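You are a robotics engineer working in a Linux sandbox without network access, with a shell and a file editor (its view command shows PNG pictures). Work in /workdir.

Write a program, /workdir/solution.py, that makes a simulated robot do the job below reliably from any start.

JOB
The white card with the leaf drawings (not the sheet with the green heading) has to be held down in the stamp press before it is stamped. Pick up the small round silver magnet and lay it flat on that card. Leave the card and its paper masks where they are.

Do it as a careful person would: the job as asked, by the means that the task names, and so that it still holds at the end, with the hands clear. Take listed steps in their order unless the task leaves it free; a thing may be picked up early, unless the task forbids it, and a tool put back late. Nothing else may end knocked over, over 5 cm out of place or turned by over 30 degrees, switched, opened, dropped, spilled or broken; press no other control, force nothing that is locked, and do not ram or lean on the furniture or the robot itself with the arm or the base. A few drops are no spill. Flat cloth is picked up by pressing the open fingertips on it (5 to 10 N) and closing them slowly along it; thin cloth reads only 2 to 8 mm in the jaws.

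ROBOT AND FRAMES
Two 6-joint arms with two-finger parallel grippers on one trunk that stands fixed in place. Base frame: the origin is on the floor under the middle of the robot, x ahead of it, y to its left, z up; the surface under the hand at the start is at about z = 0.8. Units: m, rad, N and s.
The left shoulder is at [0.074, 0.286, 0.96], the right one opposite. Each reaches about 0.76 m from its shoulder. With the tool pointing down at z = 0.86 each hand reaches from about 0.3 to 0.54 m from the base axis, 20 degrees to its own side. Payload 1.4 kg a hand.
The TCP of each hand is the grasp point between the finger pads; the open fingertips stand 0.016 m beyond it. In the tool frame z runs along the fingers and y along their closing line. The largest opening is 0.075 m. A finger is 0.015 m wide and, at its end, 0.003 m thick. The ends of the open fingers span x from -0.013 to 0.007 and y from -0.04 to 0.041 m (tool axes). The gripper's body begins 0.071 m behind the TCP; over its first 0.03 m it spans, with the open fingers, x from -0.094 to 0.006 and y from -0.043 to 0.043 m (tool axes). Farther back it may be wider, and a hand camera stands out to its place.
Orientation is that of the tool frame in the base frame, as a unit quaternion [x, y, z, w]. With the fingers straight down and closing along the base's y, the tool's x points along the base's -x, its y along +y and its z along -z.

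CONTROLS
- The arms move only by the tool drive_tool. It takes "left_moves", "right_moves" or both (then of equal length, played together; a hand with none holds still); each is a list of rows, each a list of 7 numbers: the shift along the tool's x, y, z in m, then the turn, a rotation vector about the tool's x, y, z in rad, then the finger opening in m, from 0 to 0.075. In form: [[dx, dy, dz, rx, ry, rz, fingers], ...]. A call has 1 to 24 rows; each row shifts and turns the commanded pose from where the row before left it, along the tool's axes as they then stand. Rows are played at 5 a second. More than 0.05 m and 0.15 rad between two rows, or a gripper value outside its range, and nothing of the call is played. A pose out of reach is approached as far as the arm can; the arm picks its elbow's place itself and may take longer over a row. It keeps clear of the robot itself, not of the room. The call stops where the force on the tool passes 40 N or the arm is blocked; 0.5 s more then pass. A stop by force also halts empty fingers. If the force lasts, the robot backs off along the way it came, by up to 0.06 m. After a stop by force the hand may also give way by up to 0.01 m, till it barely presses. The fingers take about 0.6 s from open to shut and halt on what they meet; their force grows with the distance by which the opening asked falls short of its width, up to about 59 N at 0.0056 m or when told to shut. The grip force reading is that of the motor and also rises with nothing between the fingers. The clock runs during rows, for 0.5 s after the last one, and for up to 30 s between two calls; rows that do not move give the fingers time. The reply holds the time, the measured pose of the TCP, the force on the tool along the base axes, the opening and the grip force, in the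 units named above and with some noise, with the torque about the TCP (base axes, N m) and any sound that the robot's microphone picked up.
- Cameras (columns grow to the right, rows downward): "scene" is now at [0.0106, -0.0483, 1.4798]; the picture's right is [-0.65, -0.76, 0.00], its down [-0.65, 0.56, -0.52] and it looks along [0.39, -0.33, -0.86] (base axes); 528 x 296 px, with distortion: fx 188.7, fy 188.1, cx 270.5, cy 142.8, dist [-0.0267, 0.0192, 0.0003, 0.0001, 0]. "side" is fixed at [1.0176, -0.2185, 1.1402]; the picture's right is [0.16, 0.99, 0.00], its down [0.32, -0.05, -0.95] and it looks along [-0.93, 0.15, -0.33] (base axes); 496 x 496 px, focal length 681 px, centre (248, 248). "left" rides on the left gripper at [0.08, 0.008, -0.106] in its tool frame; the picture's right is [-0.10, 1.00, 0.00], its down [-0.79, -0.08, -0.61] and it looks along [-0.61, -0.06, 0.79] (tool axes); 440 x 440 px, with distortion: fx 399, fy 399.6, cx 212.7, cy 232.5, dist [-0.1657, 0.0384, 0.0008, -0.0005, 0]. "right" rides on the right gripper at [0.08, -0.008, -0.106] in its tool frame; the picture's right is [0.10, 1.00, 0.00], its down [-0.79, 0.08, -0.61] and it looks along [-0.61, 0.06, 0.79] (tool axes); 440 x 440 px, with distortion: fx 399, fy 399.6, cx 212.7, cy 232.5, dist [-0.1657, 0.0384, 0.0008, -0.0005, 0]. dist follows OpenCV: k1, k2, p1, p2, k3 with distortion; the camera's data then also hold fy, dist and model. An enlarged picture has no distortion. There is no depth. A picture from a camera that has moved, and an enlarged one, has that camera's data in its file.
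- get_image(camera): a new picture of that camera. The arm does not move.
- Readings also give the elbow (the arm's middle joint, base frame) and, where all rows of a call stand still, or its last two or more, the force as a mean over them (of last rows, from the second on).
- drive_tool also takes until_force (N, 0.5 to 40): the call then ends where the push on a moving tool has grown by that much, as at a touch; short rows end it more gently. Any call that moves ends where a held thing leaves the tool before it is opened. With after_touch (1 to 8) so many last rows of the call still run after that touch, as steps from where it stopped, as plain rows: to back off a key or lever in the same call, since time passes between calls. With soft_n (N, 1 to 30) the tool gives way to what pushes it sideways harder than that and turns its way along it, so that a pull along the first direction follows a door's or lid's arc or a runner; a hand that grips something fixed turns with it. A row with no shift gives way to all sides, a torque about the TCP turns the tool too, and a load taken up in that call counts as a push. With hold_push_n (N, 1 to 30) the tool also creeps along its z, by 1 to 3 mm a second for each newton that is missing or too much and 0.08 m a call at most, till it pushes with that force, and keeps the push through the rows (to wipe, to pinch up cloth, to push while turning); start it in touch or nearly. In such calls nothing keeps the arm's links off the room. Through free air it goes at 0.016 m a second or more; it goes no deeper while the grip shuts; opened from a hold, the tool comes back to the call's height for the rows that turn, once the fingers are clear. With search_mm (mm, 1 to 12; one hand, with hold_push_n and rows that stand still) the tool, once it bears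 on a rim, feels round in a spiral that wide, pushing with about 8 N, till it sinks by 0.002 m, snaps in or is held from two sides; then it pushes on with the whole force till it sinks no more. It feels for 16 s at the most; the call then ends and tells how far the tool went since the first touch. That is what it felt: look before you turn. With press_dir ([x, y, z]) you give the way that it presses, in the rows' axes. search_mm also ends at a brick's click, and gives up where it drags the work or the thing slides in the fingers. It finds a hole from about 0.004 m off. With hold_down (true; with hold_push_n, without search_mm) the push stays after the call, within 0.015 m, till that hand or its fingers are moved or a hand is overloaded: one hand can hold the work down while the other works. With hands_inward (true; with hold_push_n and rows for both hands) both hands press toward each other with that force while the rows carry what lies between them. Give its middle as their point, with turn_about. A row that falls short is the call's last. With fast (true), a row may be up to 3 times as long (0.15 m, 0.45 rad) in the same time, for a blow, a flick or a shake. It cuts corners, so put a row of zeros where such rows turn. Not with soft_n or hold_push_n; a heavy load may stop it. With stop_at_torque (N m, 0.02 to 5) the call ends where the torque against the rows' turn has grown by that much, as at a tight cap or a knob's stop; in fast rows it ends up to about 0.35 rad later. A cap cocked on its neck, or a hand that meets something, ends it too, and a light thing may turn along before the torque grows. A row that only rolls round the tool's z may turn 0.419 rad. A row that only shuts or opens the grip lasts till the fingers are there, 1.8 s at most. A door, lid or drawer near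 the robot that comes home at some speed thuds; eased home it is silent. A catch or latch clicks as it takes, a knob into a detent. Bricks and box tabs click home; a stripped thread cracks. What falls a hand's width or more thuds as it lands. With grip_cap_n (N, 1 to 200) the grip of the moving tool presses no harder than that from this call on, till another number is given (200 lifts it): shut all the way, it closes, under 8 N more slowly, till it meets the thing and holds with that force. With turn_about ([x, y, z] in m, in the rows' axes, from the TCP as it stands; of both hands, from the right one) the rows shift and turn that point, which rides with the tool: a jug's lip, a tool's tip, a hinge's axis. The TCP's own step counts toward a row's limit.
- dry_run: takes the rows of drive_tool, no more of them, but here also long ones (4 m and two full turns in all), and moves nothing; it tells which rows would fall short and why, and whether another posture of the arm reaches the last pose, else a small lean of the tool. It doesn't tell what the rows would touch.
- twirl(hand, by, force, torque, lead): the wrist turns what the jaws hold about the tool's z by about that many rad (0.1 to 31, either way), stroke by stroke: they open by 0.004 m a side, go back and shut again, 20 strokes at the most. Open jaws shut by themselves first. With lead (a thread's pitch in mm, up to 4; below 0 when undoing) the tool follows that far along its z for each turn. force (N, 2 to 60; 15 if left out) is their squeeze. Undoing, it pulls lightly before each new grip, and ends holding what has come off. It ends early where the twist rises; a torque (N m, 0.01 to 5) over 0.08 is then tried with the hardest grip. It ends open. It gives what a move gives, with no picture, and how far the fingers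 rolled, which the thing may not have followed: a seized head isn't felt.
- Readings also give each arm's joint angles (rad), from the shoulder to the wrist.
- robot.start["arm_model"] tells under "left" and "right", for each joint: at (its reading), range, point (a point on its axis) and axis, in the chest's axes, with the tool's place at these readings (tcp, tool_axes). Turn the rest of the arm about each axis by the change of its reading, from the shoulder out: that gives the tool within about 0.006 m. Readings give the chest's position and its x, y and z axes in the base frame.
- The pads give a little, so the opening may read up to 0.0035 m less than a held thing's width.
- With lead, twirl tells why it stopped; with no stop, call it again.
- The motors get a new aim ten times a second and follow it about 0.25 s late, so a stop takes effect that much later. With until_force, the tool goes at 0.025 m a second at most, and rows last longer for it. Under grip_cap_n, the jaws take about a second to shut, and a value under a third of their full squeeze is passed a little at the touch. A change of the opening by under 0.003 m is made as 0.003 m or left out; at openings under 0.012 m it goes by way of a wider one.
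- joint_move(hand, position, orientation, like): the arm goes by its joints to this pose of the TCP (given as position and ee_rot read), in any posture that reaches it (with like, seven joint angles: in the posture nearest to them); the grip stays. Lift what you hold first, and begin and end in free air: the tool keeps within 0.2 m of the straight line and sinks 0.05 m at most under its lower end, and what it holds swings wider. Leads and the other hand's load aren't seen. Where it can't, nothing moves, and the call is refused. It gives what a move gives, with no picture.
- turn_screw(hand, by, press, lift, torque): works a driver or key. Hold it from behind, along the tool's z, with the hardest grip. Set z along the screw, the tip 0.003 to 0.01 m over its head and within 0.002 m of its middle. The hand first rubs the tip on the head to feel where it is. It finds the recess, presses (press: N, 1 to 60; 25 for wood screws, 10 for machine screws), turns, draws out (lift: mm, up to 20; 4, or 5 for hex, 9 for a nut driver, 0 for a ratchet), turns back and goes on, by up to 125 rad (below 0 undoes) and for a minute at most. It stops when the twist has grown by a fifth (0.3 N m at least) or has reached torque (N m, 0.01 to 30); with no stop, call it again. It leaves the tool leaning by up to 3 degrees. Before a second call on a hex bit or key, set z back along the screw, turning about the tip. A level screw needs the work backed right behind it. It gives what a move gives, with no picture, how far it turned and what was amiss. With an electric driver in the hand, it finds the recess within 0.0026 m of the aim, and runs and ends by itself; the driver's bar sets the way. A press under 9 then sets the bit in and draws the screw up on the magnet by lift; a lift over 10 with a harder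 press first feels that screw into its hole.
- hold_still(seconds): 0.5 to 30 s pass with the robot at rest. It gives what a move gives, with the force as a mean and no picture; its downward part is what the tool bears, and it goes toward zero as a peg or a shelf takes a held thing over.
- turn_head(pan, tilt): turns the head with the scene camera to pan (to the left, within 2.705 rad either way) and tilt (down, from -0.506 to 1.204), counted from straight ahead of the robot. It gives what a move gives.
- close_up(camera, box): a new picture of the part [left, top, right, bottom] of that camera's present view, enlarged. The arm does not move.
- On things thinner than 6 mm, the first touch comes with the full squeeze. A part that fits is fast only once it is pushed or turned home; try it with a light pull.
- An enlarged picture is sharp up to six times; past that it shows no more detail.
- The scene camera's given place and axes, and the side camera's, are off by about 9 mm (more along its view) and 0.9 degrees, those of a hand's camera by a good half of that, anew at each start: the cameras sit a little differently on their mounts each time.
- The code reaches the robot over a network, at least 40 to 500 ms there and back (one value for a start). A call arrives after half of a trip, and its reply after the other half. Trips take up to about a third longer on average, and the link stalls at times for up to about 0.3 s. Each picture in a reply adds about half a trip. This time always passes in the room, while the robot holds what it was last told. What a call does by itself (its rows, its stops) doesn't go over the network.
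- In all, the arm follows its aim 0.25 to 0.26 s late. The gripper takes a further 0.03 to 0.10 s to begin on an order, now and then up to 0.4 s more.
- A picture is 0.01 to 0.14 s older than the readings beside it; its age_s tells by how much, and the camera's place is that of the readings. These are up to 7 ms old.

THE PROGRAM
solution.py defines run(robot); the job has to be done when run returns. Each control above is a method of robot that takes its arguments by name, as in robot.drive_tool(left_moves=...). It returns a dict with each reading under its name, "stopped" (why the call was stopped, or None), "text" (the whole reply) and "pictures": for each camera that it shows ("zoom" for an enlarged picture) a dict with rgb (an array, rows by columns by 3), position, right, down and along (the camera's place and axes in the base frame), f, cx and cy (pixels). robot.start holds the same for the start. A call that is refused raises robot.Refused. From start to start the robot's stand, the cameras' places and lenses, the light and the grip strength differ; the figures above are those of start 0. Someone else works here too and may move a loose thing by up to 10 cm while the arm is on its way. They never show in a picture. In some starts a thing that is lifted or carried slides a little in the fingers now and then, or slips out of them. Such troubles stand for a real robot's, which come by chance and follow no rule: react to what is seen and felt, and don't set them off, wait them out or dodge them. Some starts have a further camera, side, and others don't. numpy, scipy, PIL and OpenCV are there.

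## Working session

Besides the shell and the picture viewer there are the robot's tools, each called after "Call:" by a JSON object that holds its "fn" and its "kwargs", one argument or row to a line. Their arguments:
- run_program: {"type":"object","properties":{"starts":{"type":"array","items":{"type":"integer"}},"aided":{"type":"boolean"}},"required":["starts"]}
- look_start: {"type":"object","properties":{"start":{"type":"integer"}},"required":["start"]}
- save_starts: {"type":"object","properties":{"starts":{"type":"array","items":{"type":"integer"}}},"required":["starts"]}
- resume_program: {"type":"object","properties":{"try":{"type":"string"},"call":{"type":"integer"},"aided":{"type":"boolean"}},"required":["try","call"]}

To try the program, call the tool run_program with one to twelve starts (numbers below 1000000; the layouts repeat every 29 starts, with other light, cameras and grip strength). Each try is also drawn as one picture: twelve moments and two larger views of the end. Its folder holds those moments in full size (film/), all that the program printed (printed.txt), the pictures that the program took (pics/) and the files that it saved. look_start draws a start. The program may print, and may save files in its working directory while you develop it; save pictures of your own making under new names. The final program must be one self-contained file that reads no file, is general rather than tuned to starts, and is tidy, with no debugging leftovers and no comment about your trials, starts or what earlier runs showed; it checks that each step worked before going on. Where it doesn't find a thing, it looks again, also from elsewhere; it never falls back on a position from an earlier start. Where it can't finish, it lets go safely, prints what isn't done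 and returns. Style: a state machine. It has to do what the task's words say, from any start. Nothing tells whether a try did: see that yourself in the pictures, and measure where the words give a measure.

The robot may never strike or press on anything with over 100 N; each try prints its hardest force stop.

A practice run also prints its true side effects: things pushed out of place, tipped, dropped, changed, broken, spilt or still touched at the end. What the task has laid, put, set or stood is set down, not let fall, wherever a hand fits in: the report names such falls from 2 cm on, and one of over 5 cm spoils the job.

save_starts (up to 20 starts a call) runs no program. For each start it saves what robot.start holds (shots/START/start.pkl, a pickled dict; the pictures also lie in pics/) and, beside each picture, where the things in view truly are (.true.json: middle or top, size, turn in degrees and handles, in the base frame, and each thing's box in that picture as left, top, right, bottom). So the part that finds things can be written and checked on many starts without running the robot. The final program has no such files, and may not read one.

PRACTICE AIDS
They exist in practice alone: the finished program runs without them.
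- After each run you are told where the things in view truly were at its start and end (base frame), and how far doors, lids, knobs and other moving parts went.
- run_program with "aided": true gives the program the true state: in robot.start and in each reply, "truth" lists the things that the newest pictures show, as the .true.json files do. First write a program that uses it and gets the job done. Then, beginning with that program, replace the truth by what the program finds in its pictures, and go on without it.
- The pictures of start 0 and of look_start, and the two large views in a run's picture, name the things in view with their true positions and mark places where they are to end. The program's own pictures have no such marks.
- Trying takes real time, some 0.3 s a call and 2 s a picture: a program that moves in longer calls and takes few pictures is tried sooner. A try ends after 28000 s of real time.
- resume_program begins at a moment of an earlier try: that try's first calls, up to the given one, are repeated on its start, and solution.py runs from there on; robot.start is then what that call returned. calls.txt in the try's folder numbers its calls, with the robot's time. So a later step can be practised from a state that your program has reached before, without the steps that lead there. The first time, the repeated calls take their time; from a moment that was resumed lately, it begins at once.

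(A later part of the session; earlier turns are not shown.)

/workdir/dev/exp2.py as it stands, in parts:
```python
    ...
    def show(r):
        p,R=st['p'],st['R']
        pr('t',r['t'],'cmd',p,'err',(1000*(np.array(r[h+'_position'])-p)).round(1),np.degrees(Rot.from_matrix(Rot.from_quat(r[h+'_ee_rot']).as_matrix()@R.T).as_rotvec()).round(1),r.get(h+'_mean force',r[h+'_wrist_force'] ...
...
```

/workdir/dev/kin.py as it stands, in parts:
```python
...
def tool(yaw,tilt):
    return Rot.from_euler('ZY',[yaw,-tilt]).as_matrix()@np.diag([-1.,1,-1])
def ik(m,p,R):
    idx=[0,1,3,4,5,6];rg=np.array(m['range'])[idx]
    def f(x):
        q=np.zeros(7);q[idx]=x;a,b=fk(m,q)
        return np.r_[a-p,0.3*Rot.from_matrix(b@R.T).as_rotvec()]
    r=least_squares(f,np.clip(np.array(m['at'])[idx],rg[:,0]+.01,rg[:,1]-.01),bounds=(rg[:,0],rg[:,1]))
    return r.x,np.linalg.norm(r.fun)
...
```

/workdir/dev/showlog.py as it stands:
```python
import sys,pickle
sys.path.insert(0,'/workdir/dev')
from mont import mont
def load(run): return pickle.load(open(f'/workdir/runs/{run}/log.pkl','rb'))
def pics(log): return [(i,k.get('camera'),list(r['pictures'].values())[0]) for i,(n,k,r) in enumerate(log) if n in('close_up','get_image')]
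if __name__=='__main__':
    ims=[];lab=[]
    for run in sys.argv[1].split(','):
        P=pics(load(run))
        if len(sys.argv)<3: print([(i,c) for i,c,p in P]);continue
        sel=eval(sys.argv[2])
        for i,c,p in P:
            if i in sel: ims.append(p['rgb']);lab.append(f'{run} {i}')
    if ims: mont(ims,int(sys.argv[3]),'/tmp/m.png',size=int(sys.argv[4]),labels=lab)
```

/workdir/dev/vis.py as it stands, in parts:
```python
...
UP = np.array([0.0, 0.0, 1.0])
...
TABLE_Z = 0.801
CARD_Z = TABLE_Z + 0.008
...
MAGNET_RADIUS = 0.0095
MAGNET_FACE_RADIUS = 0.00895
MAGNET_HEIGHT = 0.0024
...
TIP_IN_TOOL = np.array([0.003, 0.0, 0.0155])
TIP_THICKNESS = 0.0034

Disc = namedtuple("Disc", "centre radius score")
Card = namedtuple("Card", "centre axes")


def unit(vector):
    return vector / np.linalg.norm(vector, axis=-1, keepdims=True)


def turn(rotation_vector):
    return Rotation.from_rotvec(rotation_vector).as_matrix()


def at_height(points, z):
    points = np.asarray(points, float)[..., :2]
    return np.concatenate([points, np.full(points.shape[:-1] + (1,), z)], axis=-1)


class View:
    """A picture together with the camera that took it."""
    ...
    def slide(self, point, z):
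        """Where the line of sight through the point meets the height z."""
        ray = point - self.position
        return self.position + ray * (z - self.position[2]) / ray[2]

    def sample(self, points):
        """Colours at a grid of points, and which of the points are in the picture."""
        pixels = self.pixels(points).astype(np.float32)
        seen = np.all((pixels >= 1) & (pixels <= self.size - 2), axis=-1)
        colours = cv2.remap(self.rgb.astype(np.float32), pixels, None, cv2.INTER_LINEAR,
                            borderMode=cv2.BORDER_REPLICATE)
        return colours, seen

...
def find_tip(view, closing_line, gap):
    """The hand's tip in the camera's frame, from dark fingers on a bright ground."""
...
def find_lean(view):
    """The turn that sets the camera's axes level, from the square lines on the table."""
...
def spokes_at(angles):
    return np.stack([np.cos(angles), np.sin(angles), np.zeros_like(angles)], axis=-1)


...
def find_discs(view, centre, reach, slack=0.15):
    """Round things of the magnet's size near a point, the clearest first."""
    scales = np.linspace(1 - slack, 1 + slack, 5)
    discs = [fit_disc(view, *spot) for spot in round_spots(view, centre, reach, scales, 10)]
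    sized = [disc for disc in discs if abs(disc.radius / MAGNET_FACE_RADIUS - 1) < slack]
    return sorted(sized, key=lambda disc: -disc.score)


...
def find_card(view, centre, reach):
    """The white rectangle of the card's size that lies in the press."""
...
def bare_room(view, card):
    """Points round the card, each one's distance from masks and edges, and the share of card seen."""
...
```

```bash
cd /workdir && cat dev/exp4.py dev/mont.py && cat runs/006_start5/out.txt | head -80 && ls runs/005_start5 runs/005_start5/film && python -c "
import pickle
d=pickle.load(open('shots/0/start.pkl','rb'))
print(d.keys()); print(d['arm_model']); print(d['text'])"
```

```text
OUT=open('out.txt','w')
def pr(*a): print(*a,file=OUT,flush=True)
def run(robot):
    m=np.array([.55,.1,.86])
    H=Hand(robot,'left');fw=H.outward(m);lf=np.cross(UP,fw)
    H.move(m,H.axes_for(m,np.radians(27)),.03)
    def swing(pivot,rv,step):
        S=turn(rv);H.move(pivot+S@(H.aim-pivot),S@H.aim_axes,step)
    for name in ['wrist','base','shoulder']:
      for step in [.01,.0006]:
        out=[];t0=H.tip
        for sg in [1]*9+[-1]*9:
            d=sg*.002
            if name=='wrist': swing(H.aim+H.aim_axes@[-.047,0,-.256],-lf*d/.25,step);out.append((H.tip-t0)@fw)
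            if name=='base': swing(H.shoulder,UP*d/.53,step);out.append((H.tip-t0)@lf)
            if name=='shoulder': H.nod(-d*1.5,step);out.append(-(H.tip-t0)[2])
        pr(name,step,(np.array(out)*1000).round(1).tolist())
import sys
from PIL import Image,ImageDraw
import numpy as np
def mont(ims,n,out,size=None,labels=None):
    ims=[Image.open(i).convert('RGB') if isinstance(i,str) else Image.fromarray(np.asarray(i)).convert('RGB') for i in ims]
    if size: ims=[i.resize((size,int(i.height*size/i.width))) for i in ims]
    w=max(i.width for i in ims);h=max(i.height for i in ims)
    m=Image.new('RGB',(w*n,h*((len(ims)+n-1)//n)))
    for k,i in enumerate(ims):
        if labels: ImageDraw.Draw(i).text((3,3),str(labels[k]),fill=(0,255,0))
        m.paste(i,((k%n)*w,(k//n)*h))
    m.save(out)
if __name__=='__main__': mont(sys.argv[2:],int(sys.argv[1]),'/tmp/m.png')
wrist 0.01 [5.2, 8.7, 9.1, 10.1, 11.7, 15.1, 18.0, 18.3, 21.0, 19.0, 18.2, 15.9, 13.3, 11.4, 10.5, 10.2, 6.0, 4.1]
wrist 0.0006 [0.7, 2.8, 6.2, 6.4, 9.7, 12.4, 13.9, 15.6, 17.1, 15.6, 12.8, 12.8, 10.2, 6.8, 5.9, 3.9, 3.0, -0.5]
base 0.01 [1.3, 3.1, 4.3, 7.2, 9.0, 11.1, 13.0, 16.0, 16.1, 15.7, 14.7, 13.7, 12.4, 9.9, 7.9, 5.6, 4.4, 2.6]
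base 0.0006 [0.2, 1.2, 2.5, 4.1, 6.2, 8.5, 11.2, 12.0, 14.9, 14.1, 12.3, 12.0, 9.4, 7.5, 5.3, 3.9, 2.6, -0.6]
shoulder 0.01 [0.9, 2.0, 2.3, 4.7, 7.1, 13.1, 13.0, 14.6, 19.1, 19.0, 19.1, 18.4, 18.0, 17.6, 14.5, 11.9, 11.3, 6.7]
shoulder 0.0006 [0.5, 0.2, -0.0, 0.2, 1.3, 2.6, 8.8, 9.1, 11.1, 11.1, 9.8, 10.0, 10.8, 10.8, 9.8, 7.0, 3.7, 1.6]
runs/005_start5:
calls.txt
film
film.png
log.pkl
out.txt
pics
printed.txt
solution.py

runs/005_start5/film:
00_0s.png
01_20s.png
02_46s.png
03_65s.png
04_90s.png
05_111s.png
06_139s.png
07_164s.png
08_205s.png
09_243s.png
10_304s.png
11_357s.png
dict_keys(['stopped', 'text', 't', 'left_position', 'left_ee_rot', 'left_wrist_force', 'left_torque', 'left_finger_gap', 'left_grasp_force', 'left_joint angles', 'left_elbow', 'right_position', 'right_ee_rot', 'right_wrist_force', 'right_torque', 'right_finger_gap', 'right_grasp_force', 'right_joint angles', 'right_elbow', 'chest position', 'chest axes', 'head pan, tilt', 'pictures', 'arm_model'])
{'left': {'at': [0.79482, 0.34121, 0.0, 1.45752, 1.33727, 1.57586, 0.79098], 'range': [[-2.58309, 3.01942], [-1.53589, 2.05949], [0.0, 0.0], [0.03491, 3.05433], [-1.53589, 1.53589], [0.03491, 3.10669], [-2.05949, 2.05949]], 'point': [[0.06, 0.3, -0.0409], [0.074, 0.2857, 0.0], [0.074, 0.2857, 0.0], [0.1359, 0.2227, 0.2488], [0.3125, 0.0427, 0.2519], [0.3405, 0.0142, 0.1781], [0.3131, 0.0424, 0.1426]], 'axis': [[0.0, 0.0, -1.0], [0.7137, 0.7004, 0.0], [0.0, 0.0, 0.0], [0.7137, 0.7004, 0.0], [0.7137, 0.7004, 0.0], [0.7004, -0.7137, 0.0055], [-0.0075, 0.0004, 1.0]], 'slides': [False, False, False, False, False, False, False], 'tcp': [0.2701, 0.0425, 0.0112], 'tool_axes': [[-1.0, 0.0038, -0.0075], [0.0038, 1.0, -0.0004], [0.0075, -0.0004, -1.0]]}, 'right': {'at': [0.18099, 0.10315, 0.0, 1.56905, 1.47271, 1.56347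, 0.18099], 'range': [[-2.58309, 3.01942], [-1.53589, 2.05949], [0.0, 0.0], [0.03491, 3.05433], [-1.53589, 1.53589], [0.03491, 3.10669], [-2.05949, 2.05949]], 'point': [[0.06, -0.3, -0.0409], [0.0797, -0.2964, 0.0], [0.0797, -0.2964, 0.0], [0.1064, -0.2915, 0.2626], [0.3522, -0.2465, 0.2975], [0.3908, -0.2395, 0.2233], [0.3518, -0.2463, 0.1882]], 'axis': [[0.0, 0.0, 1.0], [-0.18, 0.9837, 0.0], [0.0, 0.0, 0.0], [-0.18, 0.9837, 0.0], [-0.18, 0.9837, 0.0], [-0.9837, -0.18, 0.0034], [-0.0047, 0.0065, -1.0]], 'slides': [False, False, False, False, False, False, False], 'tcp': [0.3071, -0.2455, 0.0574], 'tool_axes': [[-1.0, 0.0, 0.0047], [0.0, 1.0, 0.0065], [-0.0047, 0.0065, -1.0]]}}
t: 0.0
left_position: [0.27, 0.0425, 0.971]
left_ee_rot: [0.002, 1.0, 0.0, 0.003]
left_wrist_force: [-1.3, -0.1, 0.0]
left_torque: [0.0, -0.04, 0.0]
left_finger_gap: 0.075
left_grasp_force: 0.1
left_joint angles: [0.794, 0.34, 0.0, 1.457, 1.337, 1.576, 0.791]
left_elbow: [0.1361, 0.223, 1.2092]
right_position: [0.3071, -0.2458, 1.0175]
right_ee_rot: [0.0, 1.0, 0.004, -0.002]
right_wrist_force: [-0.2, -1.1, -0.4]
right_torque: [-0.01, -0.02, 0.0]
right_finger_gap: 0.075
right_grasp_force: 0.0
right_joint angles: [0.182, 0.103, 0.0, 1.569, 1.473, 1.564, 0.182]
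right_elbow: [0.1059, -0.2908, 1.223]
chest position: [-0.0001, 0.0, 0.9598]
chest axes: [[1.0, -0.0002, 0.0], [0.0002, 1.0, 0.0], [0.0, 0.0, 1.0]]
head pan, tilt: [-0.705, 1.03]
```

View /workdir/start0/pics/000_scene.png

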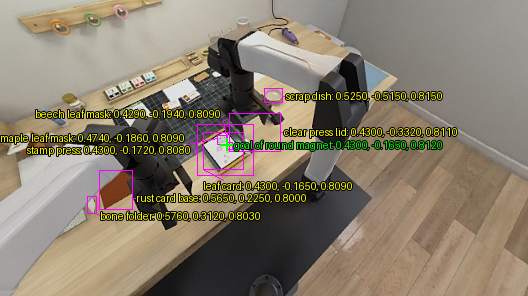

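View /workdir/start0/pics/000_side.png

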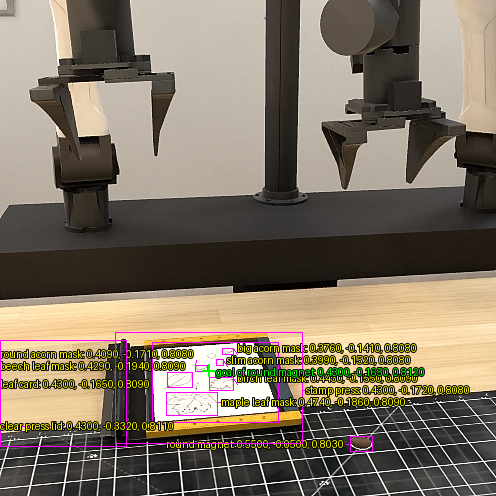

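```bash
cd /workdir && cat dev/exp2.py | head -70; grep -h RES runs/005_start*/out.txt | grep -v put | cut -c1-150
```

```text
def tool(yaw,tilt):
    return Rot.from_euler('ZY',[yaw,-tilt]).as_matrix()@np.diag([-1.,1,-1])
OUT=open('out.txt','w')
def pr(*a): print(*a,file=OUT,flush=True)
def run(robot):
    robot=Rec(robot)
    try: go(robot)
    finally: robot.save()
def go(robot):
    T={t['name']:t for t in robot.start['truth']}
    m=np.array(T['round magnet']['centre']);card=np.array(T['leaf card']['centre'])
    h='left' if m[1]>0 else 'right';sy=.3 if h=='left' else -.3
    st={'p':np.array(robot.start[h+'_position']),'R':Rot.from_quat(robot.start[h+'_ee_rot']).as_matrix()}
    def mv(p,R,g,step=.03,still=0,**k):
        p=np.array(p);rv=Rot.from_matrix(st['R'].T@R).as_rotvec();d=p-st['p']
        n=int(max(1,np.ceil(np.linalg.norm(d)/step-1e-6),np.ceil(np.linalg.norm(rv)/.12)))
        rows=[];Rc=st['R']
        for i in range(n):
            rows.append([*map(float,Rc.T@d/n),*map(float,rv/n),g]);Rc=Rc@Rot.from_rotvec(rv/n).as_matrix()
        rows+=[[0,0,0,0,0,0,g]]*still
        r=robot.drive_tool(**{h+'_moves':rows},**k)
        st['p'],st['R']=p,R
        show(r)
        return r
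    def show(r):
        p,R=st['p'],st['R']
        pr('t',r['t'],'cmd',p,'err',(1000*(np.array(r[h+'_position'])-p)).round(1),np.degrees(Rot.from_matrix(Rot.from_quat(r[h+'_ee_rot']).as_matrix()@R.T).as_rotvec()).round(1),r.get(h+'_mean force',r[h+'_wrist_force']),r[h+'_finger_gap'],r['stopped'])
    def side(m):
        if 'side' not in robot.start['pictures']: return
        c=robot.start['pictures']['side'];d=m+[0,0,.01]-c['position'];u=c['cx']+c['f']*(d@c['right'])/(d@c['along']);v=min(450,c['cy']+c['f']*(d@c['down'])/(d@c['along']))
        robot.close_up(camera='side',box=[int(u-45),int(v-45),int(u+45),int(v+45)])
    def wide(): return robot.close_up(camera=h,box=[40,0,400,360])
    def near(): return robot.close_up(camera=h,box=[130,100,310,280])
    r=robot.turn_head(pan=0,tilt=0.95)
    robot.get_image(camera='scene')
    robot.close_up(camera='scene',box=[150,70,390,205])
    r=robot.close_up(camera='scene',box=[210,100,330,168]);pr(r.keys())
    R0=tool(0,0)
    for g in [.075,.045,.015]:
        mv([.27,sy*.7,.92],R0,g,still=2);robot.close_up(camera=h,box=[70,40,370,340])
    pr(robot.dry_run(**{h+'_moves':[[0,0,0,0,0,0,.05]]}))
    yaw=np.arctan2(m[1]-sy,m[0]-.06);R=tool(yaw,np.radians(22));z=R[:,2]
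    fw=np.array([np.cos(yaw),np.sin(yaw),0])
    mv(m+[0,0,.09]-.05*fw,R,.04,still=2);wide();near()
    for i in range(4): show(robot.hold_still(seconds=.7))
    mv(m+[0,0,.05]-.02*fw,R,.04,step=.01,still=2);wide();near()
    for i in range(3): mv(st['p'],R,.04,still=1)
    for dz in [.035,.025,.02,.015,.01,.005,0]:
        mv(m+[0,0,dz],R,.04,step=.0025,still=2)
        if dz in (.035,.02,.01,0): wide();near();side(m)
    for i in range(3): show(robot.hold_still(seconds=1))
    mv(m,R,0,still=2);near();side(m)
    mv(m+[0,0,.05],R,0,step=.005,still=2);wide();near();side(m+[0,0,.02])
    spot=card+[.045,.03,0]
    yaw=np.arctan2(spot[1]-sy,spot[0]-.06);R=tool(yaw,np.radians(22))
    mv(spot+[0,0,.05],R,0,step=.01,still=2);wide();near();robot.get_image(camera=h)
    robot.close_up(camera='scene',box=[150,70,390,205])
    for dz in [.03,.02,.015,.01,.005]:
        mv(spot+[0,0,dz],R,0,step=.0025,still=2)
    wide();near();side(spot)
    mv(st['p'],R,.03,still=2);near();side(spot)
    mv(spot+[0,0,.06],R,.03,step=.005,still=2);wide();near();side(spot)
RES 3 12 z 0.8174 (0.8087) off -9.6 1.8 r 8.01 s 0.90 shift -0.7 0.4| gap 0.0000 0.0000 held off -1.4 tilt 0
RES 5 12 z 0.8080 (0.8090) off 5.7 0.1 r 8.94 s 0.93 shift 1.0 -0.2| gap 0.0000 0.0000 held off 3.8 tilt 0
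RES 1 12 z 0.8077 (0.8094) off 3.1 0.4 r 8.90 s 0.93 shift 1.0 0.2| gap 0.0176 0.0176 held off 3.2 tilt 2
RES 7 12 z 0.8075 (0.8092) off 8.4 -1.3 r 8.93 s 0.94 shift 0.9 -0.4| gap 0.0000 0.0000 held off -16.7 tilt 0
RES 5 30 z 0.8078 (0.8086) off 5.6 2.4 r 8.95 s 0.91 shift 1.1 1.2| gap 0.0000 0.0000 held off -20.9 tilt 0
RES 1 30 z 0.8078 (0.8090) off 1.6 0.2 r 8.90 s 0.93 shift 0.6 -0.1| gap 0.0173 0.0173 held off 2.4 tilt 2
RES halted stopped in row 2 (left hand): the held thing left the tool; the commanded pose is now the measured one (array([0.523, 0.065, 0.803]), 0)
RES 9 12 z 0.8075 (0.8087) off 10.2 1.5 r 8.92 s 0.95 shift 0.9 -0.1| gap 0.0000 0.0000 held off 23.2 tilt 0
RES 7 30 z 0.8076 (0.8095) off 9.0 0.6 r 8.92 s 0.88 shift 2.2 -0.6| gap 0.0000 0.0000 held off 0.5 tilt 0
RES -3 12 z 0.8077 (0.8073) off -7.7 -1.2 r 8.80 s 0.97 shift 1.2 -0.0| gap 0.0000 0.0000 held off -11.6 tilt 0
RES 3 12 z 0.8048 (0.8060) off 3.1 -0.5 r 8.92 s 0.88 shift 3.5 0.5| gap 0.0176 0.0176 held off 3.8 tilt 2
RES 5 12 z 0.8148 (0.8062) off -9.5 -2.2 r 7.98 s 0.87 shift 0.8 0.1| gap 0.0000 0.0000 held off 10.3 tilt 0
RES 1 12 z 0.8053 (0.8061) off 0.6 -1.2 r 8.91 s 0.88 shift 1.4 -0.3| gap 0.0176 0.0176 held off 0.2 tilt 2
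RES 7 12 z 0.8053 (0.8061) off 6.7 -1.7 r 8.91 s 0.85 shift 1.2 -0.6| gap 0.0000 0.0000 held off -16.8 tilt 0
RES 5 30 z 0.8054 (0.8060) off 7.0 -1.6 r 8.93 s 0.89 shift 0.7 -0.6| gap 0.0000 0.0000 held off 2.3 tilt 0
RES 1 30 z 0.8052 (0.8060) off 5.4 -2.1 r 8.93 s 0.92 shift 1.8 0.1| gap 0.0000 0.0000 held off 2.3 tilt 0
RES -1 12 z 0.8052 (0.8060) off -2.5 -3.2 r 8.83 s 0.91 shift 0.3 0.4| gap 0.0176 0.0176 held off -2.4 tilt 1
RES 9 12 z 0.8050 (0.8058) off 8.5 -1.9 r 8.93 s 0.93 shift 1.7 -0.5| gap 0.0000 0.0000 held off 6.9 tilt 0
RES 7 30 z 0.8051 (0.8058) off 7.9 -2.2 r 8.92 s 0.93 shift 0.8 -0.8| gap 0.0000 0.0000 held off 1.6 tilt 0
RES -3 12 z 0.8051 (0.8056) off -2.9 -2.7 r 8.85 s 0.88 shift 1.1 -0.3| gap 0.0173 0.0173 held off -2.3 tilt 1
RES 3 12 z 0.8094 (0.8102) off 2.5 2.3 r 8.85 s 0.97 shift 0.4 -2.8| gap 0.0176 0.0176 held off 1.8 tilt 2
RES 5 12 z 0.8091 (0.8105) off 6.4 1.6 r 8.91 s 0.91 shift 0.9 0.1| gap 0.0000 0.0000 held off -16.8 tilt 0
RES 1 12 z 0.8093 (0.8100) off -0.7 0.5 r 8.82 s 0.94 shift 1.2 -0.1| gap 0.0176 0.0176 held off 0.6 tilt 2
RES 7 12 z 0.8090 (0.8103) off 7.2 1.5 r 8.91 s 0.97 shift 0.8 -0.7| gap 0.0000 0.0000 held off 6.7 tilt 0
RES 5 30 z 0.8088 (0.8090) off 2.6 1.1 r 8.88 s 0.97 shift 1.2 0.2| gap 0.0174 0.0174 held off 3.2 tilt 2
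RES 1 30 z 0.8094 (0.8086) off -1.6 2.5 r 8.81 s 0.94 shift 0.4 -0.6| gap 0.0174 0.0174 held off 0.3 tilt 4
RES -1 12 z 0.8087 (0.8090) off -0.1 1.8 r 8.81 s 0.93 shift 0.5 -0.6| gap 0.0178 0.0178 held off 0.5 tilt 2
RES 9 12 z 0.8093 (0.8080) off 5.9 2.9 r 8.89 s 0.94 shift 2.3 1.6| gap 0.0000 0.0000 held off -14.7 tilt 0
RES 7 30 z 0.8095 (0.8088) off 4.0 3.1 r 8.88 s 0.95 shift 1.0 0.5| gap 0.0000 0.0000 held off -1.4 tilt 0
RES -3 12 z 0.8097 (0.8092) off -4.1 1.9 r 8.76 s 0.97 shift 1.1 0.1| gap 0.0167 0.0167 held off -3.5 tilt 2
```

```bash
cd /workdir && cat > /tmp/k.py <<'E'
import sys;sys.path.insert(0,'dev')
from kin import *
d=pickle.load(open(f'shots/0/start.pkl','rb'));m=d['arm_model']['left']
for tilt in [15,25,30,35,40,45]:
    for r in [.25,.3,.35,.45,.5,.55,.58,.6,.62,.64]:
        R=tool(0,np.radians(tilt));tip=np.array([.06+r,.3,.80])
        q,e=ik(m,tip-R@[.003,0,.0155],R)
        w=tip+R@[-.047,0,-.256]
        s=np.linalg.norm(w-[.08,.3,.96])/.516;s2=np.linalg.norm(w+[0,0,.04]-[.08,.3,.96])/.516
        if e<.001: print(tilt,r,q.round(2),round(s,3),round(s2,3))
E
python /tmp/k.py
python - <<'E'
import sys;sys.path.insert(0,'/workdir/dev')
from showlog import load
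import numpy as np
from scipy.spatial.transform import Rotation as R
for run in ['003_start0','003_start2']:
    log=load(run)
    print(run)
    for i,(n,k,r) in enumerate(log):
        if n=='drive_tool':
            s='left' if 'left_moves' in k else 'right'
            tip=np.array(r[s+'_position'])+R.from_quat(r[s+'_ee_rot']).apply([.003,0,.0155])
            print(i,s[0],(tip*1000).round().astype(int).tolist(),round(r[s+'_finger_gap']*1000),end=' | ')
    print()
print(log[5][2]['text'], log[5][2].keys())
E
```

```text
15 0.25 [0.   0.07 2.45 0.36 1.57 0.  ] 0.449 0.487
15 0.3 [0.   0.24 2.25 0.4  1.57 0.  ] 0.538 0.57
15 0.35 [0.   0.4  2.02 0.46 1.57 0.  ] 0.629 0.657
15 0.45 [0.   0.73 1.47 0.67 1.57 0.  ] 0.816 0.838
15 0.5 [0.   0.94 1.1  0.84 1.57 0.  ] 0.91 0.93
25 0.25 [ 0.   -0.08  2.64  0.15  1.57  0.  ] 0.365 0.408
25 0.3 [0.   0.11 2.45 0.15 1.57 0.  ] 0.452 0.488
25 0.35 [0.   0.27 2.24 0.19 1.57 0.  ] 0.542 0.573
25 0.45 [0.   0.59 1.75 0.36 1.57 0.  ] 0.728 0.751
25 0.5 [0.   0.76 1.45 0.49 1.57 0.  ] 0.823 0.843
25 0.55 [0.   0.98 1.06 0.67 1.57 0.  ] 0.917 0.936
25 0.58 [0.   1.16 0.7  0.84 1.57 0.  ] 0.975 0.992
30 0.25 [ 0.   -0.14  2.73  0.03  1.57  0.  ] 0.322 0.368
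30 0.3 [0.   0.06 2.54 0.02 1.57 0.  ] 0.408 0.445
30 0.35 [0.   0.22 2.34 0.05 1.57 0.  ] 0.498 0.529
30 0.45 [0.   0.53 1.88 0.21 1.57 0.  ] 0.684 0.707
30 0.5 [0.   0.7  1.6  0.32 1.57 0.  ] 0.779 0.799
30 0.55 [0.   0.88 1.26 0.48 1.57 0.  ] 0.874 0.892
30 0.58 [0.   1.03 0.99 0.6  1.57 0.  ] 0.931 0.948
30 0.6 [0.   1.15 0.74 0.72 1.57 0.  ] 0.969 0.985
35 0.25 [ 0.   -0.2   2.82 -0.09  1.57  0.  ] 0.279 0.327
35 0.3 [ 0.    0.01  2.64 -0.12  1.57  0.  ] 0.364 0.402
35 0.35 [ 0.    0.18  2.44 -0.09  1.57  0.  ] 0.455 0.485
35 0.45 [0.   0.49 1.99 0.05 1.57 0.  ] 0.641 0.663
35 0.5 [0.   0.64 1.73 0.16 1.57 0.  ] 0.735 0.755
35 0.55 [0.   0.82 1.42 0.29 1.57 0.  ] 0.831 0.848
35 0.58 [0.   0.94 1.2  0.4  1.57 0.  ] 0.888 0.904
35 0.6 [0.   1.03 1.02 0.48 1.57 0.  ] 0.926 0.942
35 0.62 [0.   1.15 0.78 0.6  1.57 0.  ] 0.964 0.979
35 0.64 [0.   1.42 0.24 0.87 1.57 0.  ] 1.003 1.017
40 0.25 [ 0.   -0.25  2.91 -0.22  1.57  0.  ] 0.235 0.285
40 0.3 [ 0.   -0.02  2.73 -0.27  1.57  0.  ] 0.32 0.359
40 0.35 [ 0.    0.16  2.54 -0.25  1.57  0.  ] 0.411 0.441
40 0.45 [ 0.    0.46  2.1  -0.11  1.57  0.  ] 0.598 0.619
40 0.5 [ 0.    0.6   1.85 -0.01  1.57  0.  ] 0.693 0.712
40 0.55 [0.   0.76 1.57 0.11 1.57 0.  ] 0.789 0.805
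40 0.58 [0.   0.87 1.37 0.21 1.57 0.  ] 0.846 0.861
40 0.6 [0.   0.95 1.21 0.28 1.57 0.  ] 0.884 0.899
40 0.62 [0.   1.04 1.03 0.37 1.57 0.  ] 0.923 0.937
40 0.64 [0.   1.16 0.8  0.48 1.57 0.  ] 0.961 0.974
45 0.25 [ 0.   -0.27  3.   -0.37  1.57  0.  ] 0.191 0.242
45 0.3 [ 0.   -0.03  2.82 -0.44  1.57  0.  ] 0.277 0.315
45 0.35 [ 0.    0.15  2.63 -0.42  1.57  0.  ] 0.368 0.398
45 0.45 [ 0.    0.43  2.2  -0.28  1.57  0.  ] 0.557 0.577
45 0.5 [ 0.    0.58  1.96 -0.18  1.57  0.  ] 0.652 0.669
45 0.55 [ 0.    0.72  1.69 -0.06  1.57  0.  ] 0.748 0.763
45 0.58 [0.   0.82 1.51 0.02 1.57 0.  ] 0.806 0.819
45 0.6 [0.   0.89 1.37 0.09 1.57 0.  ] 0.844 0.857
45 0.62 [0.   0.97 1.22 0.16 1.57 0.  ] 0.883 0.895
45 0.64 [0.   1.07 1.04 0.25 1.57 0.  ] 0.921 0.933
003_start0
5 r [267, -210, 905] 75 | 7 r [267, -210, 904] 45 | 9 r [267, -210, 904] 15 | 12 r [506, -74, 880] 40 | 19 r [533, -60, 840] 40 | 22 r [533, -60, 840] 40 | 23 r [533, -60, 840] 40 | 24 r [533, -60, 840] 40 | 25 r [553, -50, 827] 40 | 29 r [556, -49, 821] 40 | 30 r [556, -48, 817] 40 | 34 r [555, -49, 811] 40 | 35 r [555, -49, 807] 40 | 39 r [556, -48, 802] 40 | 40 r [556, -48, 800] 40 | 47 r [558, -51, 800] 17 | 50 r [552, -52, 825] 17 | 54 r [477, -133, 839] 17 | 59 r [481, -132, 830] 17 | 60 r [481, -131, 820] 17 | 61 r [480, -131, 815] 17 | 62 r [480, -132, 810] 17 | 63 r [481, -132, 806] 17 | 67 r [481, -131, 806] 30 | 70 r [476, -133, 845] 30 | 
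003_start2
5 l [267, 210, 904] 75 | 7 l [267, 210, 904] 45 | 9 l [267, 210, 904] 15 | 12 l [502, 74, 879] 40 | 19 l [531, 60, 841] 40 | 22 l [531, 59, 841] 40 | 23 l [531, 59, 841] 40 | 24 l [531, 59, 841] 40 | 25 l [553, 49, 827] 40 | 29 l [554, 49, 819] 40 | 30 l [555, 49, 818] 40 | 34 l [555, 48, 811] 40 | 35 l [554, 49, 805] 40 | 39 l [554, 49, 803] 40 | 40 l [554, 48, 802] 40 | 47 l [555, 43, 802] 0 | 50 l [551, 47, 831] 0 | 54 l [478, -34, 836] 0 | 59 l [479, -36, 827] 0 | 60 l [480, -37, 820] 0 | 61 l [481, -38, 818] 0 | 62 l [480, -37, 813] 0 | 63 l [481, -38, 810] 0 | 67 l [483, -38, 810] 30 | 70 l [477, -33, 843] 30 | 
t: 4.8
left_position: [0.2699, 0.21, 0.9193]
left_ee_rot: [-0.001, 1.0, 0.004, -0.004]
left_wrist_force: [3.1, -1.8, 0.2]
left_mean force: [3.4, -2.65, 0.81]
left_torque: [0.06, 0.03, 0.02]
left_finger_gap: 0.0749
left_grasp_force: 0.0
left_joint angles: [0.344, 0.03, 0.0, 2.04, 1.08, 1.576, 0.346]
left_elbow: [0.086, 0.291, 1.2239]
right_position: [0.2987, -0.1467, 1.0285]
right_ee_rot: [-0.001, 1.0, 0.002, -0.001]
right_wrist_force: [0.2, -0.1, 0.7]
right_mean force: [-0.15, 0.4, 0.11]
right_torque: [0.03, -0.01, 0.0]
right_finger_gap: 0.0749
right_grasp_force: 0.1
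right_joint angles: [0.494, 0.208, 0.0, 1.401, 1.531, 1.566, 0.492]
right_elbow: [0.1251, -0.2653, 1.2179]
left joints allow a turn about the tool's z of: [2.618, -1.745]
chest position: [0.0, 0.0, 0.96]
chest axes: [[1.0, 0.0, 0.0], [0.0, 1.0, 0.0], [0.0, 0.0, 1.0]]
head pan, tilt: [0.0, 0.948] dict_keys(['stopped', 'text', 't', 'left_position', 'left_ee_rot', 'left_wrist_force', 'left_mean force', 'left_torque', 'left_finger_gap', 'left_grasp_force', 'left_joint angles', 'left_elbow', 'right_position', 'right_ee_rot', 'right_wrist_force', 'right_mean force', 'right_torque', 'right_finger_gap', 'right_grasp_force', 'right_joint angles', 'right_elbow', "left joints allow a turn about the tool's z of", 'chest position', 'chest axes', 'head pan, tilt', 'truth', 'pictures'])
```

```bash
cd /workdir && cp dev/hand.py dev/hand_old.py && cat > dev/hand.py <<'E'


class Camera:
    """One of the robot's cameras."""

    def __init__(self, robot, name):
        self.robot, self.name, self.whole = robot, name, View(robot.start["pictures"][name])

    def close_up(self, direction, spread):
        """A picture round a direction in the camera's frame; spread is the tangent of half its width."""
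        size, focal = self.whole.size, self.whole.focal
        half = size * min(spread * focal / size[0], 0.5)
        low = np.clip(self.whole.middle + focal * direction[:2] / direction[2] - half, 0, size - 2 * half)
        box = [int(edge) for edge in (*low, *(low + 2 * half))]
        return View(self.robot.close_up(camera=self.name, box=box)["pictures"]["zoom"])


class Halted(Exception):
    """A move was stopped before its end."""


def tool_axes(outward, tilt):
    """Fingers down and leaning outward, with their closing line level."""
    heading = np.arctan2(outward[1], outward[0])
    return Rotation.from_euler("ZY", [heading, -tilt]).as_matrix() @ np.diag([-1.0, 1.0, -1.0])


class Hand:
    """One arm with its gripper and camera. Places are those of its tip, as the joints read it."""

    def __init__(self, robot, side):
        self.robot, self.side, self.camera = robot, side, Camera(robot, side)
        joints = np.array(robot.start["arm_model"][side]["point"]) + robot.start["chest position"]
        self.shoulder = at_height(joints[0], joints[1, 2])
        self.shoulder_offset = np.linalg.norm(joints[1] - self.shoulder)
        self.arm_length = np.linalg.norm(np.diff(joints[1:5], axis=0), axis=1).sum()
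        self.lean, self.tip_in_camera = np.eye(3), None
        self.read(robot.start)
        self.aim, self.aim_axes, self.opening = self.tip, self.axes, PARK_OPENING

    def read(self, reply):
        self.axes = Rotation.from_quat(reply[f"{self.side}_ee_rot"]).as_matrix()
        self.tip = np.array(reply[f"{self.side}_position"]) + self.axes @ TIP_IN_TOOL
        self.gap = reply[f"{self.side}_finger_gap"]
        self.support = reply.get(f"{self.side}_mean force", reply[f"{self.side}_wrist_force"])[2]

    def holds(self):
        return self.opening == 0 and MAGNET_RADIUS < self.gap < 2.3 * MAGNET_RADIUS

    def outward(self, point):
        return unit(at_height(point - self.shoulder, 0.0))

    def pivot(self, point):
        """Where the shoulder's level axis lies when the arm points at the point."""
        return self.shoulder + self.shoulder_offset * self.outward(point)

    def tilt_for(self, point):
        """The least tilt of the tool that reaches the point with a bent elbow; infinite if none does."""
        for tilt in np.arange(*TILT_RANGE, 0.01):
            wrist = point + tool_axes(self.outward(point), tilt) @ WRIST_FROM_TIP
            if np.linalg.norm(wrist - self.pivot(point)) < 0.91 * self.arm_length:
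                return tilt
        return np.inf

    def axes_for(self, point, tilt):
        """Tool axes for work at a point, rolled so that the closing line is truly level."""
        outward = self.outward(point)
        axes = tool_axes(outward, tilt)
        return turn(-outward * (self.lean @ axes)[2, 1]) @ axes

    def landing(self, z):
        """Where the tip meets the height z when the shoulder alone lowers the arm."""
        way = np.cross(np.cross(UP, self.outward(self.tip)), self.tip - self.pivot(self.tip))
        return self.tip + way * (z - self.tip[2]) / way[2]

    def play(self, rows, **options):
        rows = rows + [[0.0] * 6 + [self.opening]] * 2
        for first in range(0, len(rows), 24):
            reply = self.robot.drive_tool(**{f"{self.side}_moves": rows[first:first + 24]}, **options)
            self.read(reply)
            if reply["stopped"] or "out of reach" in reply["text"]:
                self.aim, self.aim_axes = self.tip, self.axes
                raise Halted(reply["stopped"] or "out of reach")

    def move(self, tip, axes, step):
        """Send the tip along a straight line, by so long a step a row."""
        shift, swing = tip - self.aim, Rotation.from_matrix(self.aim_axes.T @ axes).as_rotvec()
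        count = int(max(np.linalg.norm(shift) / step, np.linalg.norm(swing) / 0.1)) + 1
        rows = []
        for index in range(count):
            now = self.aim_axes @ turn(swing * index / count)
            stride = now.T @ shift / count + TIP_IN_TOOL - turn(swing / count) @ TIP_IN_TOOL
            rows.append([*stride.tolist(), *(swing / count).tolist(), self.opening])
        self.play(rows)
        self.aim, self.aim_axes = tip, axes

    def set_jaws(self, opening):
        way = np.linspace(np.clip(self.gap, 0.0, PARK_OPENING), opening, 4)[1:]
        self.opening = opening
        self.play([[0.0] * 6 + [float(gap)] for gap in way], grip_cap_n=GRIP_FORCE)

    def swing(self, pivot, axis, way, distance, step=0.005):
        """Shift the tip along a way by one joint alone, so that the others stay as they stick."""
        rotation = turn(axis * distance / (np.cross(axis, self.aim - pivot) @ way))
        self.move(pivot + rotation @ (self.aim - pivot), rotation @ self.aim_axes, step)

    def nod(self, rise, step=0.005):
        self.swing(self.pivot(self.aim), np.cross(UP, self.outward(self.aim)), UP, rise, step)

    def rise_to(self, z):
        for _ in range(8):
            if self.tip[2] < z - 0.002:
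                self.nod(z - min(self.aim[2], self.tip[2]))

    def line_up(self, target):
        """Work off the joints' lag till lowering the arm would land the tip on the target."""
        outward = self.outward(target)
        sideways = np.cross(UP, outward)
        for _ in range(12):
            miss = target - self.landing(target[2])
            if abs(miss @ sideways) > 0.0015:
                self.swing(self.shoulder, UP, sideways, miss @ sideways)
            elif abs(miss @ outward) > 0.001:
                self.swing(self.aim + self.aim_axes @ WRIST_FROM_TIP, sideways, outward, miss @ outward)
            else:
                return
            self.rise_to(target[2] + 0.007)

    def touch_down(self, z):
        """Sink in short steps till something bears the hand; False if that is not near the height z."""
        heights = [self.tip[2]]
        while self.tip[2] > z - 0.015 and self.tip[2] - self.aim[2] < 0.03:
            self.nod(-0.003, step=0.002)
            heights.append(self.tip[2])
            stalled = len(heights) > 2 and heights[-3] - heights[-1] < 0.0015
            if stalled and self.support > TOUCH_FORCE:
                break
        return abs(self.tip[2] - z) < 0.015

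    def park(self, heading=0.5, z=TABLE_Z + 0.09):
        """Stand aside, close to the robot and out of the head camera's way."""
        outward = spokes_at(heading * np.sign(self.shoulder[1]))
        self.move(at_height(self.shoulder + 0.25 * outward, z), tool_axes(outward, 0.0), 0.04)

    def calibrate(self):
        """See where the fingertips are from the camera."""
        view = self.camera.close_up(np.array([0.0, -0.15, 1.0]), 0.36)
        self.tip_in_camera = find_tip(view, self.axes[:, 1], self.gap)
        return self.tip_in_camera is not None

    def look(self, wide):
        """A picture round the fingertips, its camera set level and placed from the tip."""
        spread = 0.5 if wide else 0.22
        view = self.camera.close_up(self.tip_in_camera / self.tip_in_camera[2] - [0, 0.3 * spread, 0], spread)
        lean = find_lean(view) if wide else None
        if lean is not None:
            self.lean = lean
        view.axes = self.lean @ view.axes
        view.position = self.tip - view.axes @ self.tip_in_camera
        return view
E
python - <<'E'
s=open('/workdir/dev/vis.py').read()
s=s.replace("TIP_THICKNESS = 0.0034\n","""TIP_THICKNESS = 0.0034
WRIST_FROM_TIP = np.array([-0.047, 0.0, -0.256])
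TILT_RANGE = np.radians([25.0, 42.0])
PARK_OPENING, PICK_OPENING, RELEASE_OPENING = 0.065, 0.034, 0.027
GRIP_FORCE = 12.0
TOUCH_FORCE = 2.8
CARRY_HEIGHT = 0.027
""")
open('/workdir/dev/vis.py','w').write(s)
E
cat > dev/job.py <<'E'


def find_magnet(view, centre, reach):
    """The middle of the magnet's top as a hand camera sees it, its distance told by its size."""
    discs = find_discs(view, centre, reach, slack=0.22)
    if not discs or discs[0].score < 0.62:
        return None
    return view.position + (discs[0].centre - view.position) * MAGNET_FACE_RADIUS / discs[0].radius


def find_spot(view, card, wish):
    """The bare place on the card with room for magnet and fingers that lies nearest to the wish."""
    points, room, _ = bare_room(view, card)
    merit = np.minimum(room, 0.020) - 0.08 * np.linalg.norm(points - wish, axis=-1)
    best = np.unravel_index(merit.argmax(), merit.shape)
    return points[best] if room[best] > MAGNET_RADIUS + 0.003 else None


def lies_on_paper(view, magnet):
    """Whether there is white paper all round the magnet."""
    ring = magnet + 0.015 * spokes_at(np.linspace(0, 2 * np.pi, 60))[:, None]
    colours = view.sample(ring)[0][:, 0]
    return np.mean((colours.min(axis=1) > 110) & (colours.min(axis=1) > 0.72 * colours.max(axis=1))) > 0.85


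class Job:
    """The state machine: each state is a method that returns the next one, or None at the end."""

    def __init__(self, robot):
        self.robot, self.head = robot, Camera(robot, "scene")
        self.hands = [Hand(robot, "left"), Hand(robot, "right")]
        self.hand = self.hands[0]
        self.card = self.spot = self.magnet = self.tilt = None
        self.ground = TABLE_Z
        self.empty_places = []
        self.trouble = "the magnet does not lie on the card"

    def clear_view(self):
        for hand in self.hands:
            hand.rise_to(self.ground + CARRY_HEIGHT)
            hand.opening = PARK_OPENING
            hand.park()
        return self.seek_card

    def seek_card(self):
        for pan in (0.0, 0.5, -0.5):
            self.robot.turn_head(pan=pan, tilt=0.95)
            self.overview = view = self.head.close_up(UP, 0.64)
            self.card = find_card(view, view.slide(view.position + view.axes[:, 2], CARD_Z), 0.45)
            if self.card:
                view = self.head.close_up((self.card.centre - view.position) @ view.axes, 0.22)
                self.spot = find_spot(view, self.card, self.card.centre)
                if self.spot is not None:
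                    return self.seek_magnet
        self.trouble = "the leaf card was not found"
        return None

    def seek_magnet(self):
        near = self.card.centre if self.magnet is None else self.magnet
        tiles = [np.array([x, y, TABLE_Z + MAGNET_HEIGHT]) for x in (0.38, 0.58) for y in (-0.28, 0.0, 0.28)]
        found = []
        for tile in sorted(tiles, key=lambda tile: np.linalg.norm(tile - near)):
            view = self.head.close_up((tile - self.overview.position) @ self.overview.axes, 0.22)
            found += find_discs(view, tile, 0.19)
        self.magnet = max(found, key=lambda disc: disc.score).centre
        return self.choose_hand

    def choose_hand(self):
        def farthest(hand):
            return max(self.magnet, self.spot, key=lambda point: np.linalg.norm(point - hand.shoulder))

        self.hand = min(self.hands, key=lambda hand: np.linalg.norm(farthest(hand) - hand.shoulder))
        self.tilt = min(self.hand.tilt_for(farthest(self.hand)), TILT_RANGE[1])
        return self.calibrate if self.hand.tip_in_camera is None else self.approach

    def calibrate(self):
        for heading in (0.2, 0.8, -0.1, 0.5):
            if self.hand.calibrate():
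                return self.approach
            self.hand.park(heading)
        self.trouble = "the fingertips were not seen"
        return None

    def approach(self):
        hand = self.hand
        hand.opening = PICK_OPENING
        over = at_height(self.magnet - 0.02 * hand.outward(self.magnet), self.ground + 0.05)
        hand.move(over, hand.axes_for(over, self.tilt), 0.03)
        view = hand.look(wide=True)
        magnet = find_magnet(view, self.magnet, 0.13)
        if magnet is None:
            return self.clear_view
        moved, self.magnet = np.linalg.norm(magnet - self.magnet), magnet
        self.tilt = max(hand.tilt_for(magnet), hand.tilt_for(self.spot))
        if self.tilt == np.inf:
            return self.clear_view
        return self.approach if moved > 0.04 else self.descend

    def descend(self):
        hand = self.hand
        hand.move(self.magnet + 0.008 * UP, hand.axes_for(self.magnet, self.tilt), 0.005)
        self.bias = np.zeros(3)
        return self.straddle

    def straddle(self):
        hand = self.hand
        hand.rise_to(self.magnet[2] + 0.007)
        magnet = find_magnet(hand.look(wide=False), self.magnet, 0.03)
        if magnet is None:
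            return self.approach
        self.magnet = magnet
        hand.line_up(magnet - MAGNET_HEIGHT * UP + self.bias)
        if not hand.touch_down(magnet[2] - MAGNET_HEIGHT):
            return self.approach
        view = hand.look(wide=False)
        magnet = find_magnet(view, hand.tip + MAGNET_HEIGHT * UP, 0.025)
        if magnet is None:
            return self.straddle
        miss = at_height(view.slide(magnet, hand.tip[2] + MAGNET_HEIGHT) - hand.tip, 0.0)
        if abs(miss @ hand.outward(magnet)) < 0.0022 and np.linalg.norm(miss) < 0.0045:
            return self.grasp
        self.bias = np.clip(self.bias + 0.5 * miss, -0.005, 0.005)
        return self.straddle

    def grasp(self):
        hand = self.hand
        self.ground = hand.tip[2]
        hand.set_jaws(0.0)
        if hand.holds():
            hand.rise_to(self.ground + CARRY_HEIGHT)
        return self.carry if hand.holds() else self.recover

    def carry(self):
        hand = self.hand
        hand.move(at_height(self.spot, hand.aim[2]), hand.axes_for(self.spot, self.tilt), 0.01)
        return self.set_down if hand.holds() else self.recover

    def set_down(self):
        hand = self.hand
        z = self.ground + CARD_Z - TABLE_Z
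        card = Card(at_height(self.card.centre, z), self.card.axes)
        spot = find_spot(hand.look(wide=True), card, at_height(self.spot, z))
        if spot is None:
            self.trouble = "no spot"
            return None
        hand.move(spot + 0.012 * UP, hand.axes_for(spot, self.tilt), 0.005)
        hand.line_up(spot)
        hand.touch_down(z)
        return self.release if hand.holds() else self.recover

    def release(self):
        hand = self.hand
        self.magnet = hand.tip + MAGNET_HEIGHT * UP
        hand.set_jaws(RELEASE_OPENING)
        hand.rise_to(hand.tip[2] + CARRY_HEIGHT)
        return self.inspect

    def inspect(self):
        view = self.hand.look(wide=True)
        magnet = find_magnet(view, self.magnet, 0.04)
        if magnet is None or not lies_on_paper(view, magnet):
            self.trouble = "inspection failed"
            return None
        self.trouble = None
        return None

    def recover(self):
        hand = self.hand
        if hand.holds():
            hand.rise_to(self.ground + CARRY_HEIGHT)
            return self.carry
        hand.rise_to(self.ground + CARRY_HEIGHT)
        return self.clear_view

    def finish(self):
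        hand = self.hand
        if hand.holds():
            hand.touch_down(self.ground)
            hand.set_jaws(RELEASE_OPENING)
        hand.rise_to(self.ground + 0.04)
        hand.park()


def run(robot):
    job = Job(robot)
    state = job.clear_view
    for _ in range(40):
        try:
            state = state()
        except (Halted, robot.Refused):
            state = job.recover
        if state is None:
            break
    job.finish()
    print(f"Not done: {job.trouble}." if job.trouble else "The magnet lies flat on the leaf card.")
E
cat > dev/dbg.py <<'E'


# ---- development wrapper ----
import pickle,time,traceback
np.set_printoptions(precision=4,suppress=True,linewidth=160)
OUT=open('out.txt','w')
def pr(*a): print(*a,file=OUT,flush=True)
class Rec:
    def __init__(s,robot):
        s._r=robot;s.start=robot.start;s.Refused=robot.Refused;s.log=[('start',{},robot.start)]
    def __getattr__(s,n):
        f=getattr(s._r,n)
        def g(**k):
            r=f(**k);s.log.append((n,k,r))
            if r.get('stopped') or 'sound' in r['text'] or 'heard' in r['text']: pr('   !!',len(s.log)-1,r.get('stopped'),[l for l in r['text'].split('\n') if 'sound' in l or 'heard' in l])
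            if n in('close_up','get_image'):
                tr=[t for t in r.get('truth',[]) if t['name']=='round magnet']
                pr('   pic',len(s.log)-1,k['camera'],(tr[0]['centre'],tr[0]['tilt']) if tr else '')
            return r
        return g
    def save(s):
        pickle.dump(s.log,open('log.pkl','wb'))
def mm(v): return None if v is None else (np.asarray(v)*1000).round(1).tolist()
def _wrap_state(name):
    f=getattr(Job,name)
    def g(self,*a,**k):
        h=self.hand
        pr('STATE',name,'call',len(self.robot.log),h.side,'tip',mm(h.tip),'aimz',mm(h.aim[2]),'gap',mm(h.gap),'tilt',None if self.tilt is None else round(np.degrees(self.tilt)))
        try: return f(self,*a,**k)
        except Exception as e:
            pr('   EXC',repr(e));raise
    setattr(Job,name,g)
for _n,_f in list(vars(Job).items()):
    if callable(_f) and not _n.startswith('_'): _wrap_state(_n)
def _wrap(name,show,cls=None):
    f=getattr(cls,name) if cls else globals()[name]
    def g(*a,**k):
        r=f(*a,**k);s=show(r,*a,**k)
        if s is not None: pr('   ',name,s)
        return r
    if cls: setattr(cls,name,g)
    else: globals()[name]=g
_wrap('find_discs',lambda r,*a,**k:[(mm(d.centre),mm(d.radius),round(float(d.score),2)) for d in r[:2]])
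_wrap('find_magnet',lambda r,*a,**k:str(mm(r)))
_wrap('find_spot',lambda r,*a,**k:str(mm(r)))
_wrap('find_tip',lambda r,*a,**k:str(mm(r)))
_wrap('lies_on_paper',lambda r,*a,**k:str(r))
_wrap('find_card',lambda r,*a,**k:str(r and mm(r.centre)))
_wrap('find_lean',lambda r,*a,**k:str(None if r is None else np.degrees(Rotation.from_matrix(r).as_rotvec()).round(2)))
_wrap('swing',lambda r,h,pivot,axis,way,d,*a,**k:'%s %.1f -> %s lag %.1f f %.1f'%('z' if way[2]>.5 else 'side' if axis[2]>.5 else 'out',d*1000,mm(h.tip),(h.tip[2]-h.aim[2])*1000,h.support),Hand)
_wrap('look',lambda r,h,*a,**k:'tip %s'%mm(h.tip),Hand)
_wrap('set_jaws',lambda r,h,*a,**k:'gap %s tip %s'%(mm(h.gap),mm(h.tip)),Hand)
_run=run
def run(robot):
    robot=Rec(robot)
    try: _run(robot)
    except Exception: pr(traceback.format_exc());raise
    finally: robot.save()
E
cat > dev/build.sh <<'E'
cd /workdir; cat dev/vis.py dev/hand.py dev/job.py > dev/sol.py; cat dev/sol.py "$@" > solution.py; python -m py_compile solution.py && wc -l solution.py
E
bash dev/build.sh dev/dbg.py; df -h /workdir | tail -1; du -sh runs
```

```text
679 solution.py
/dev/vda        252G  1.8G   80G   3% /
356M	runs
```

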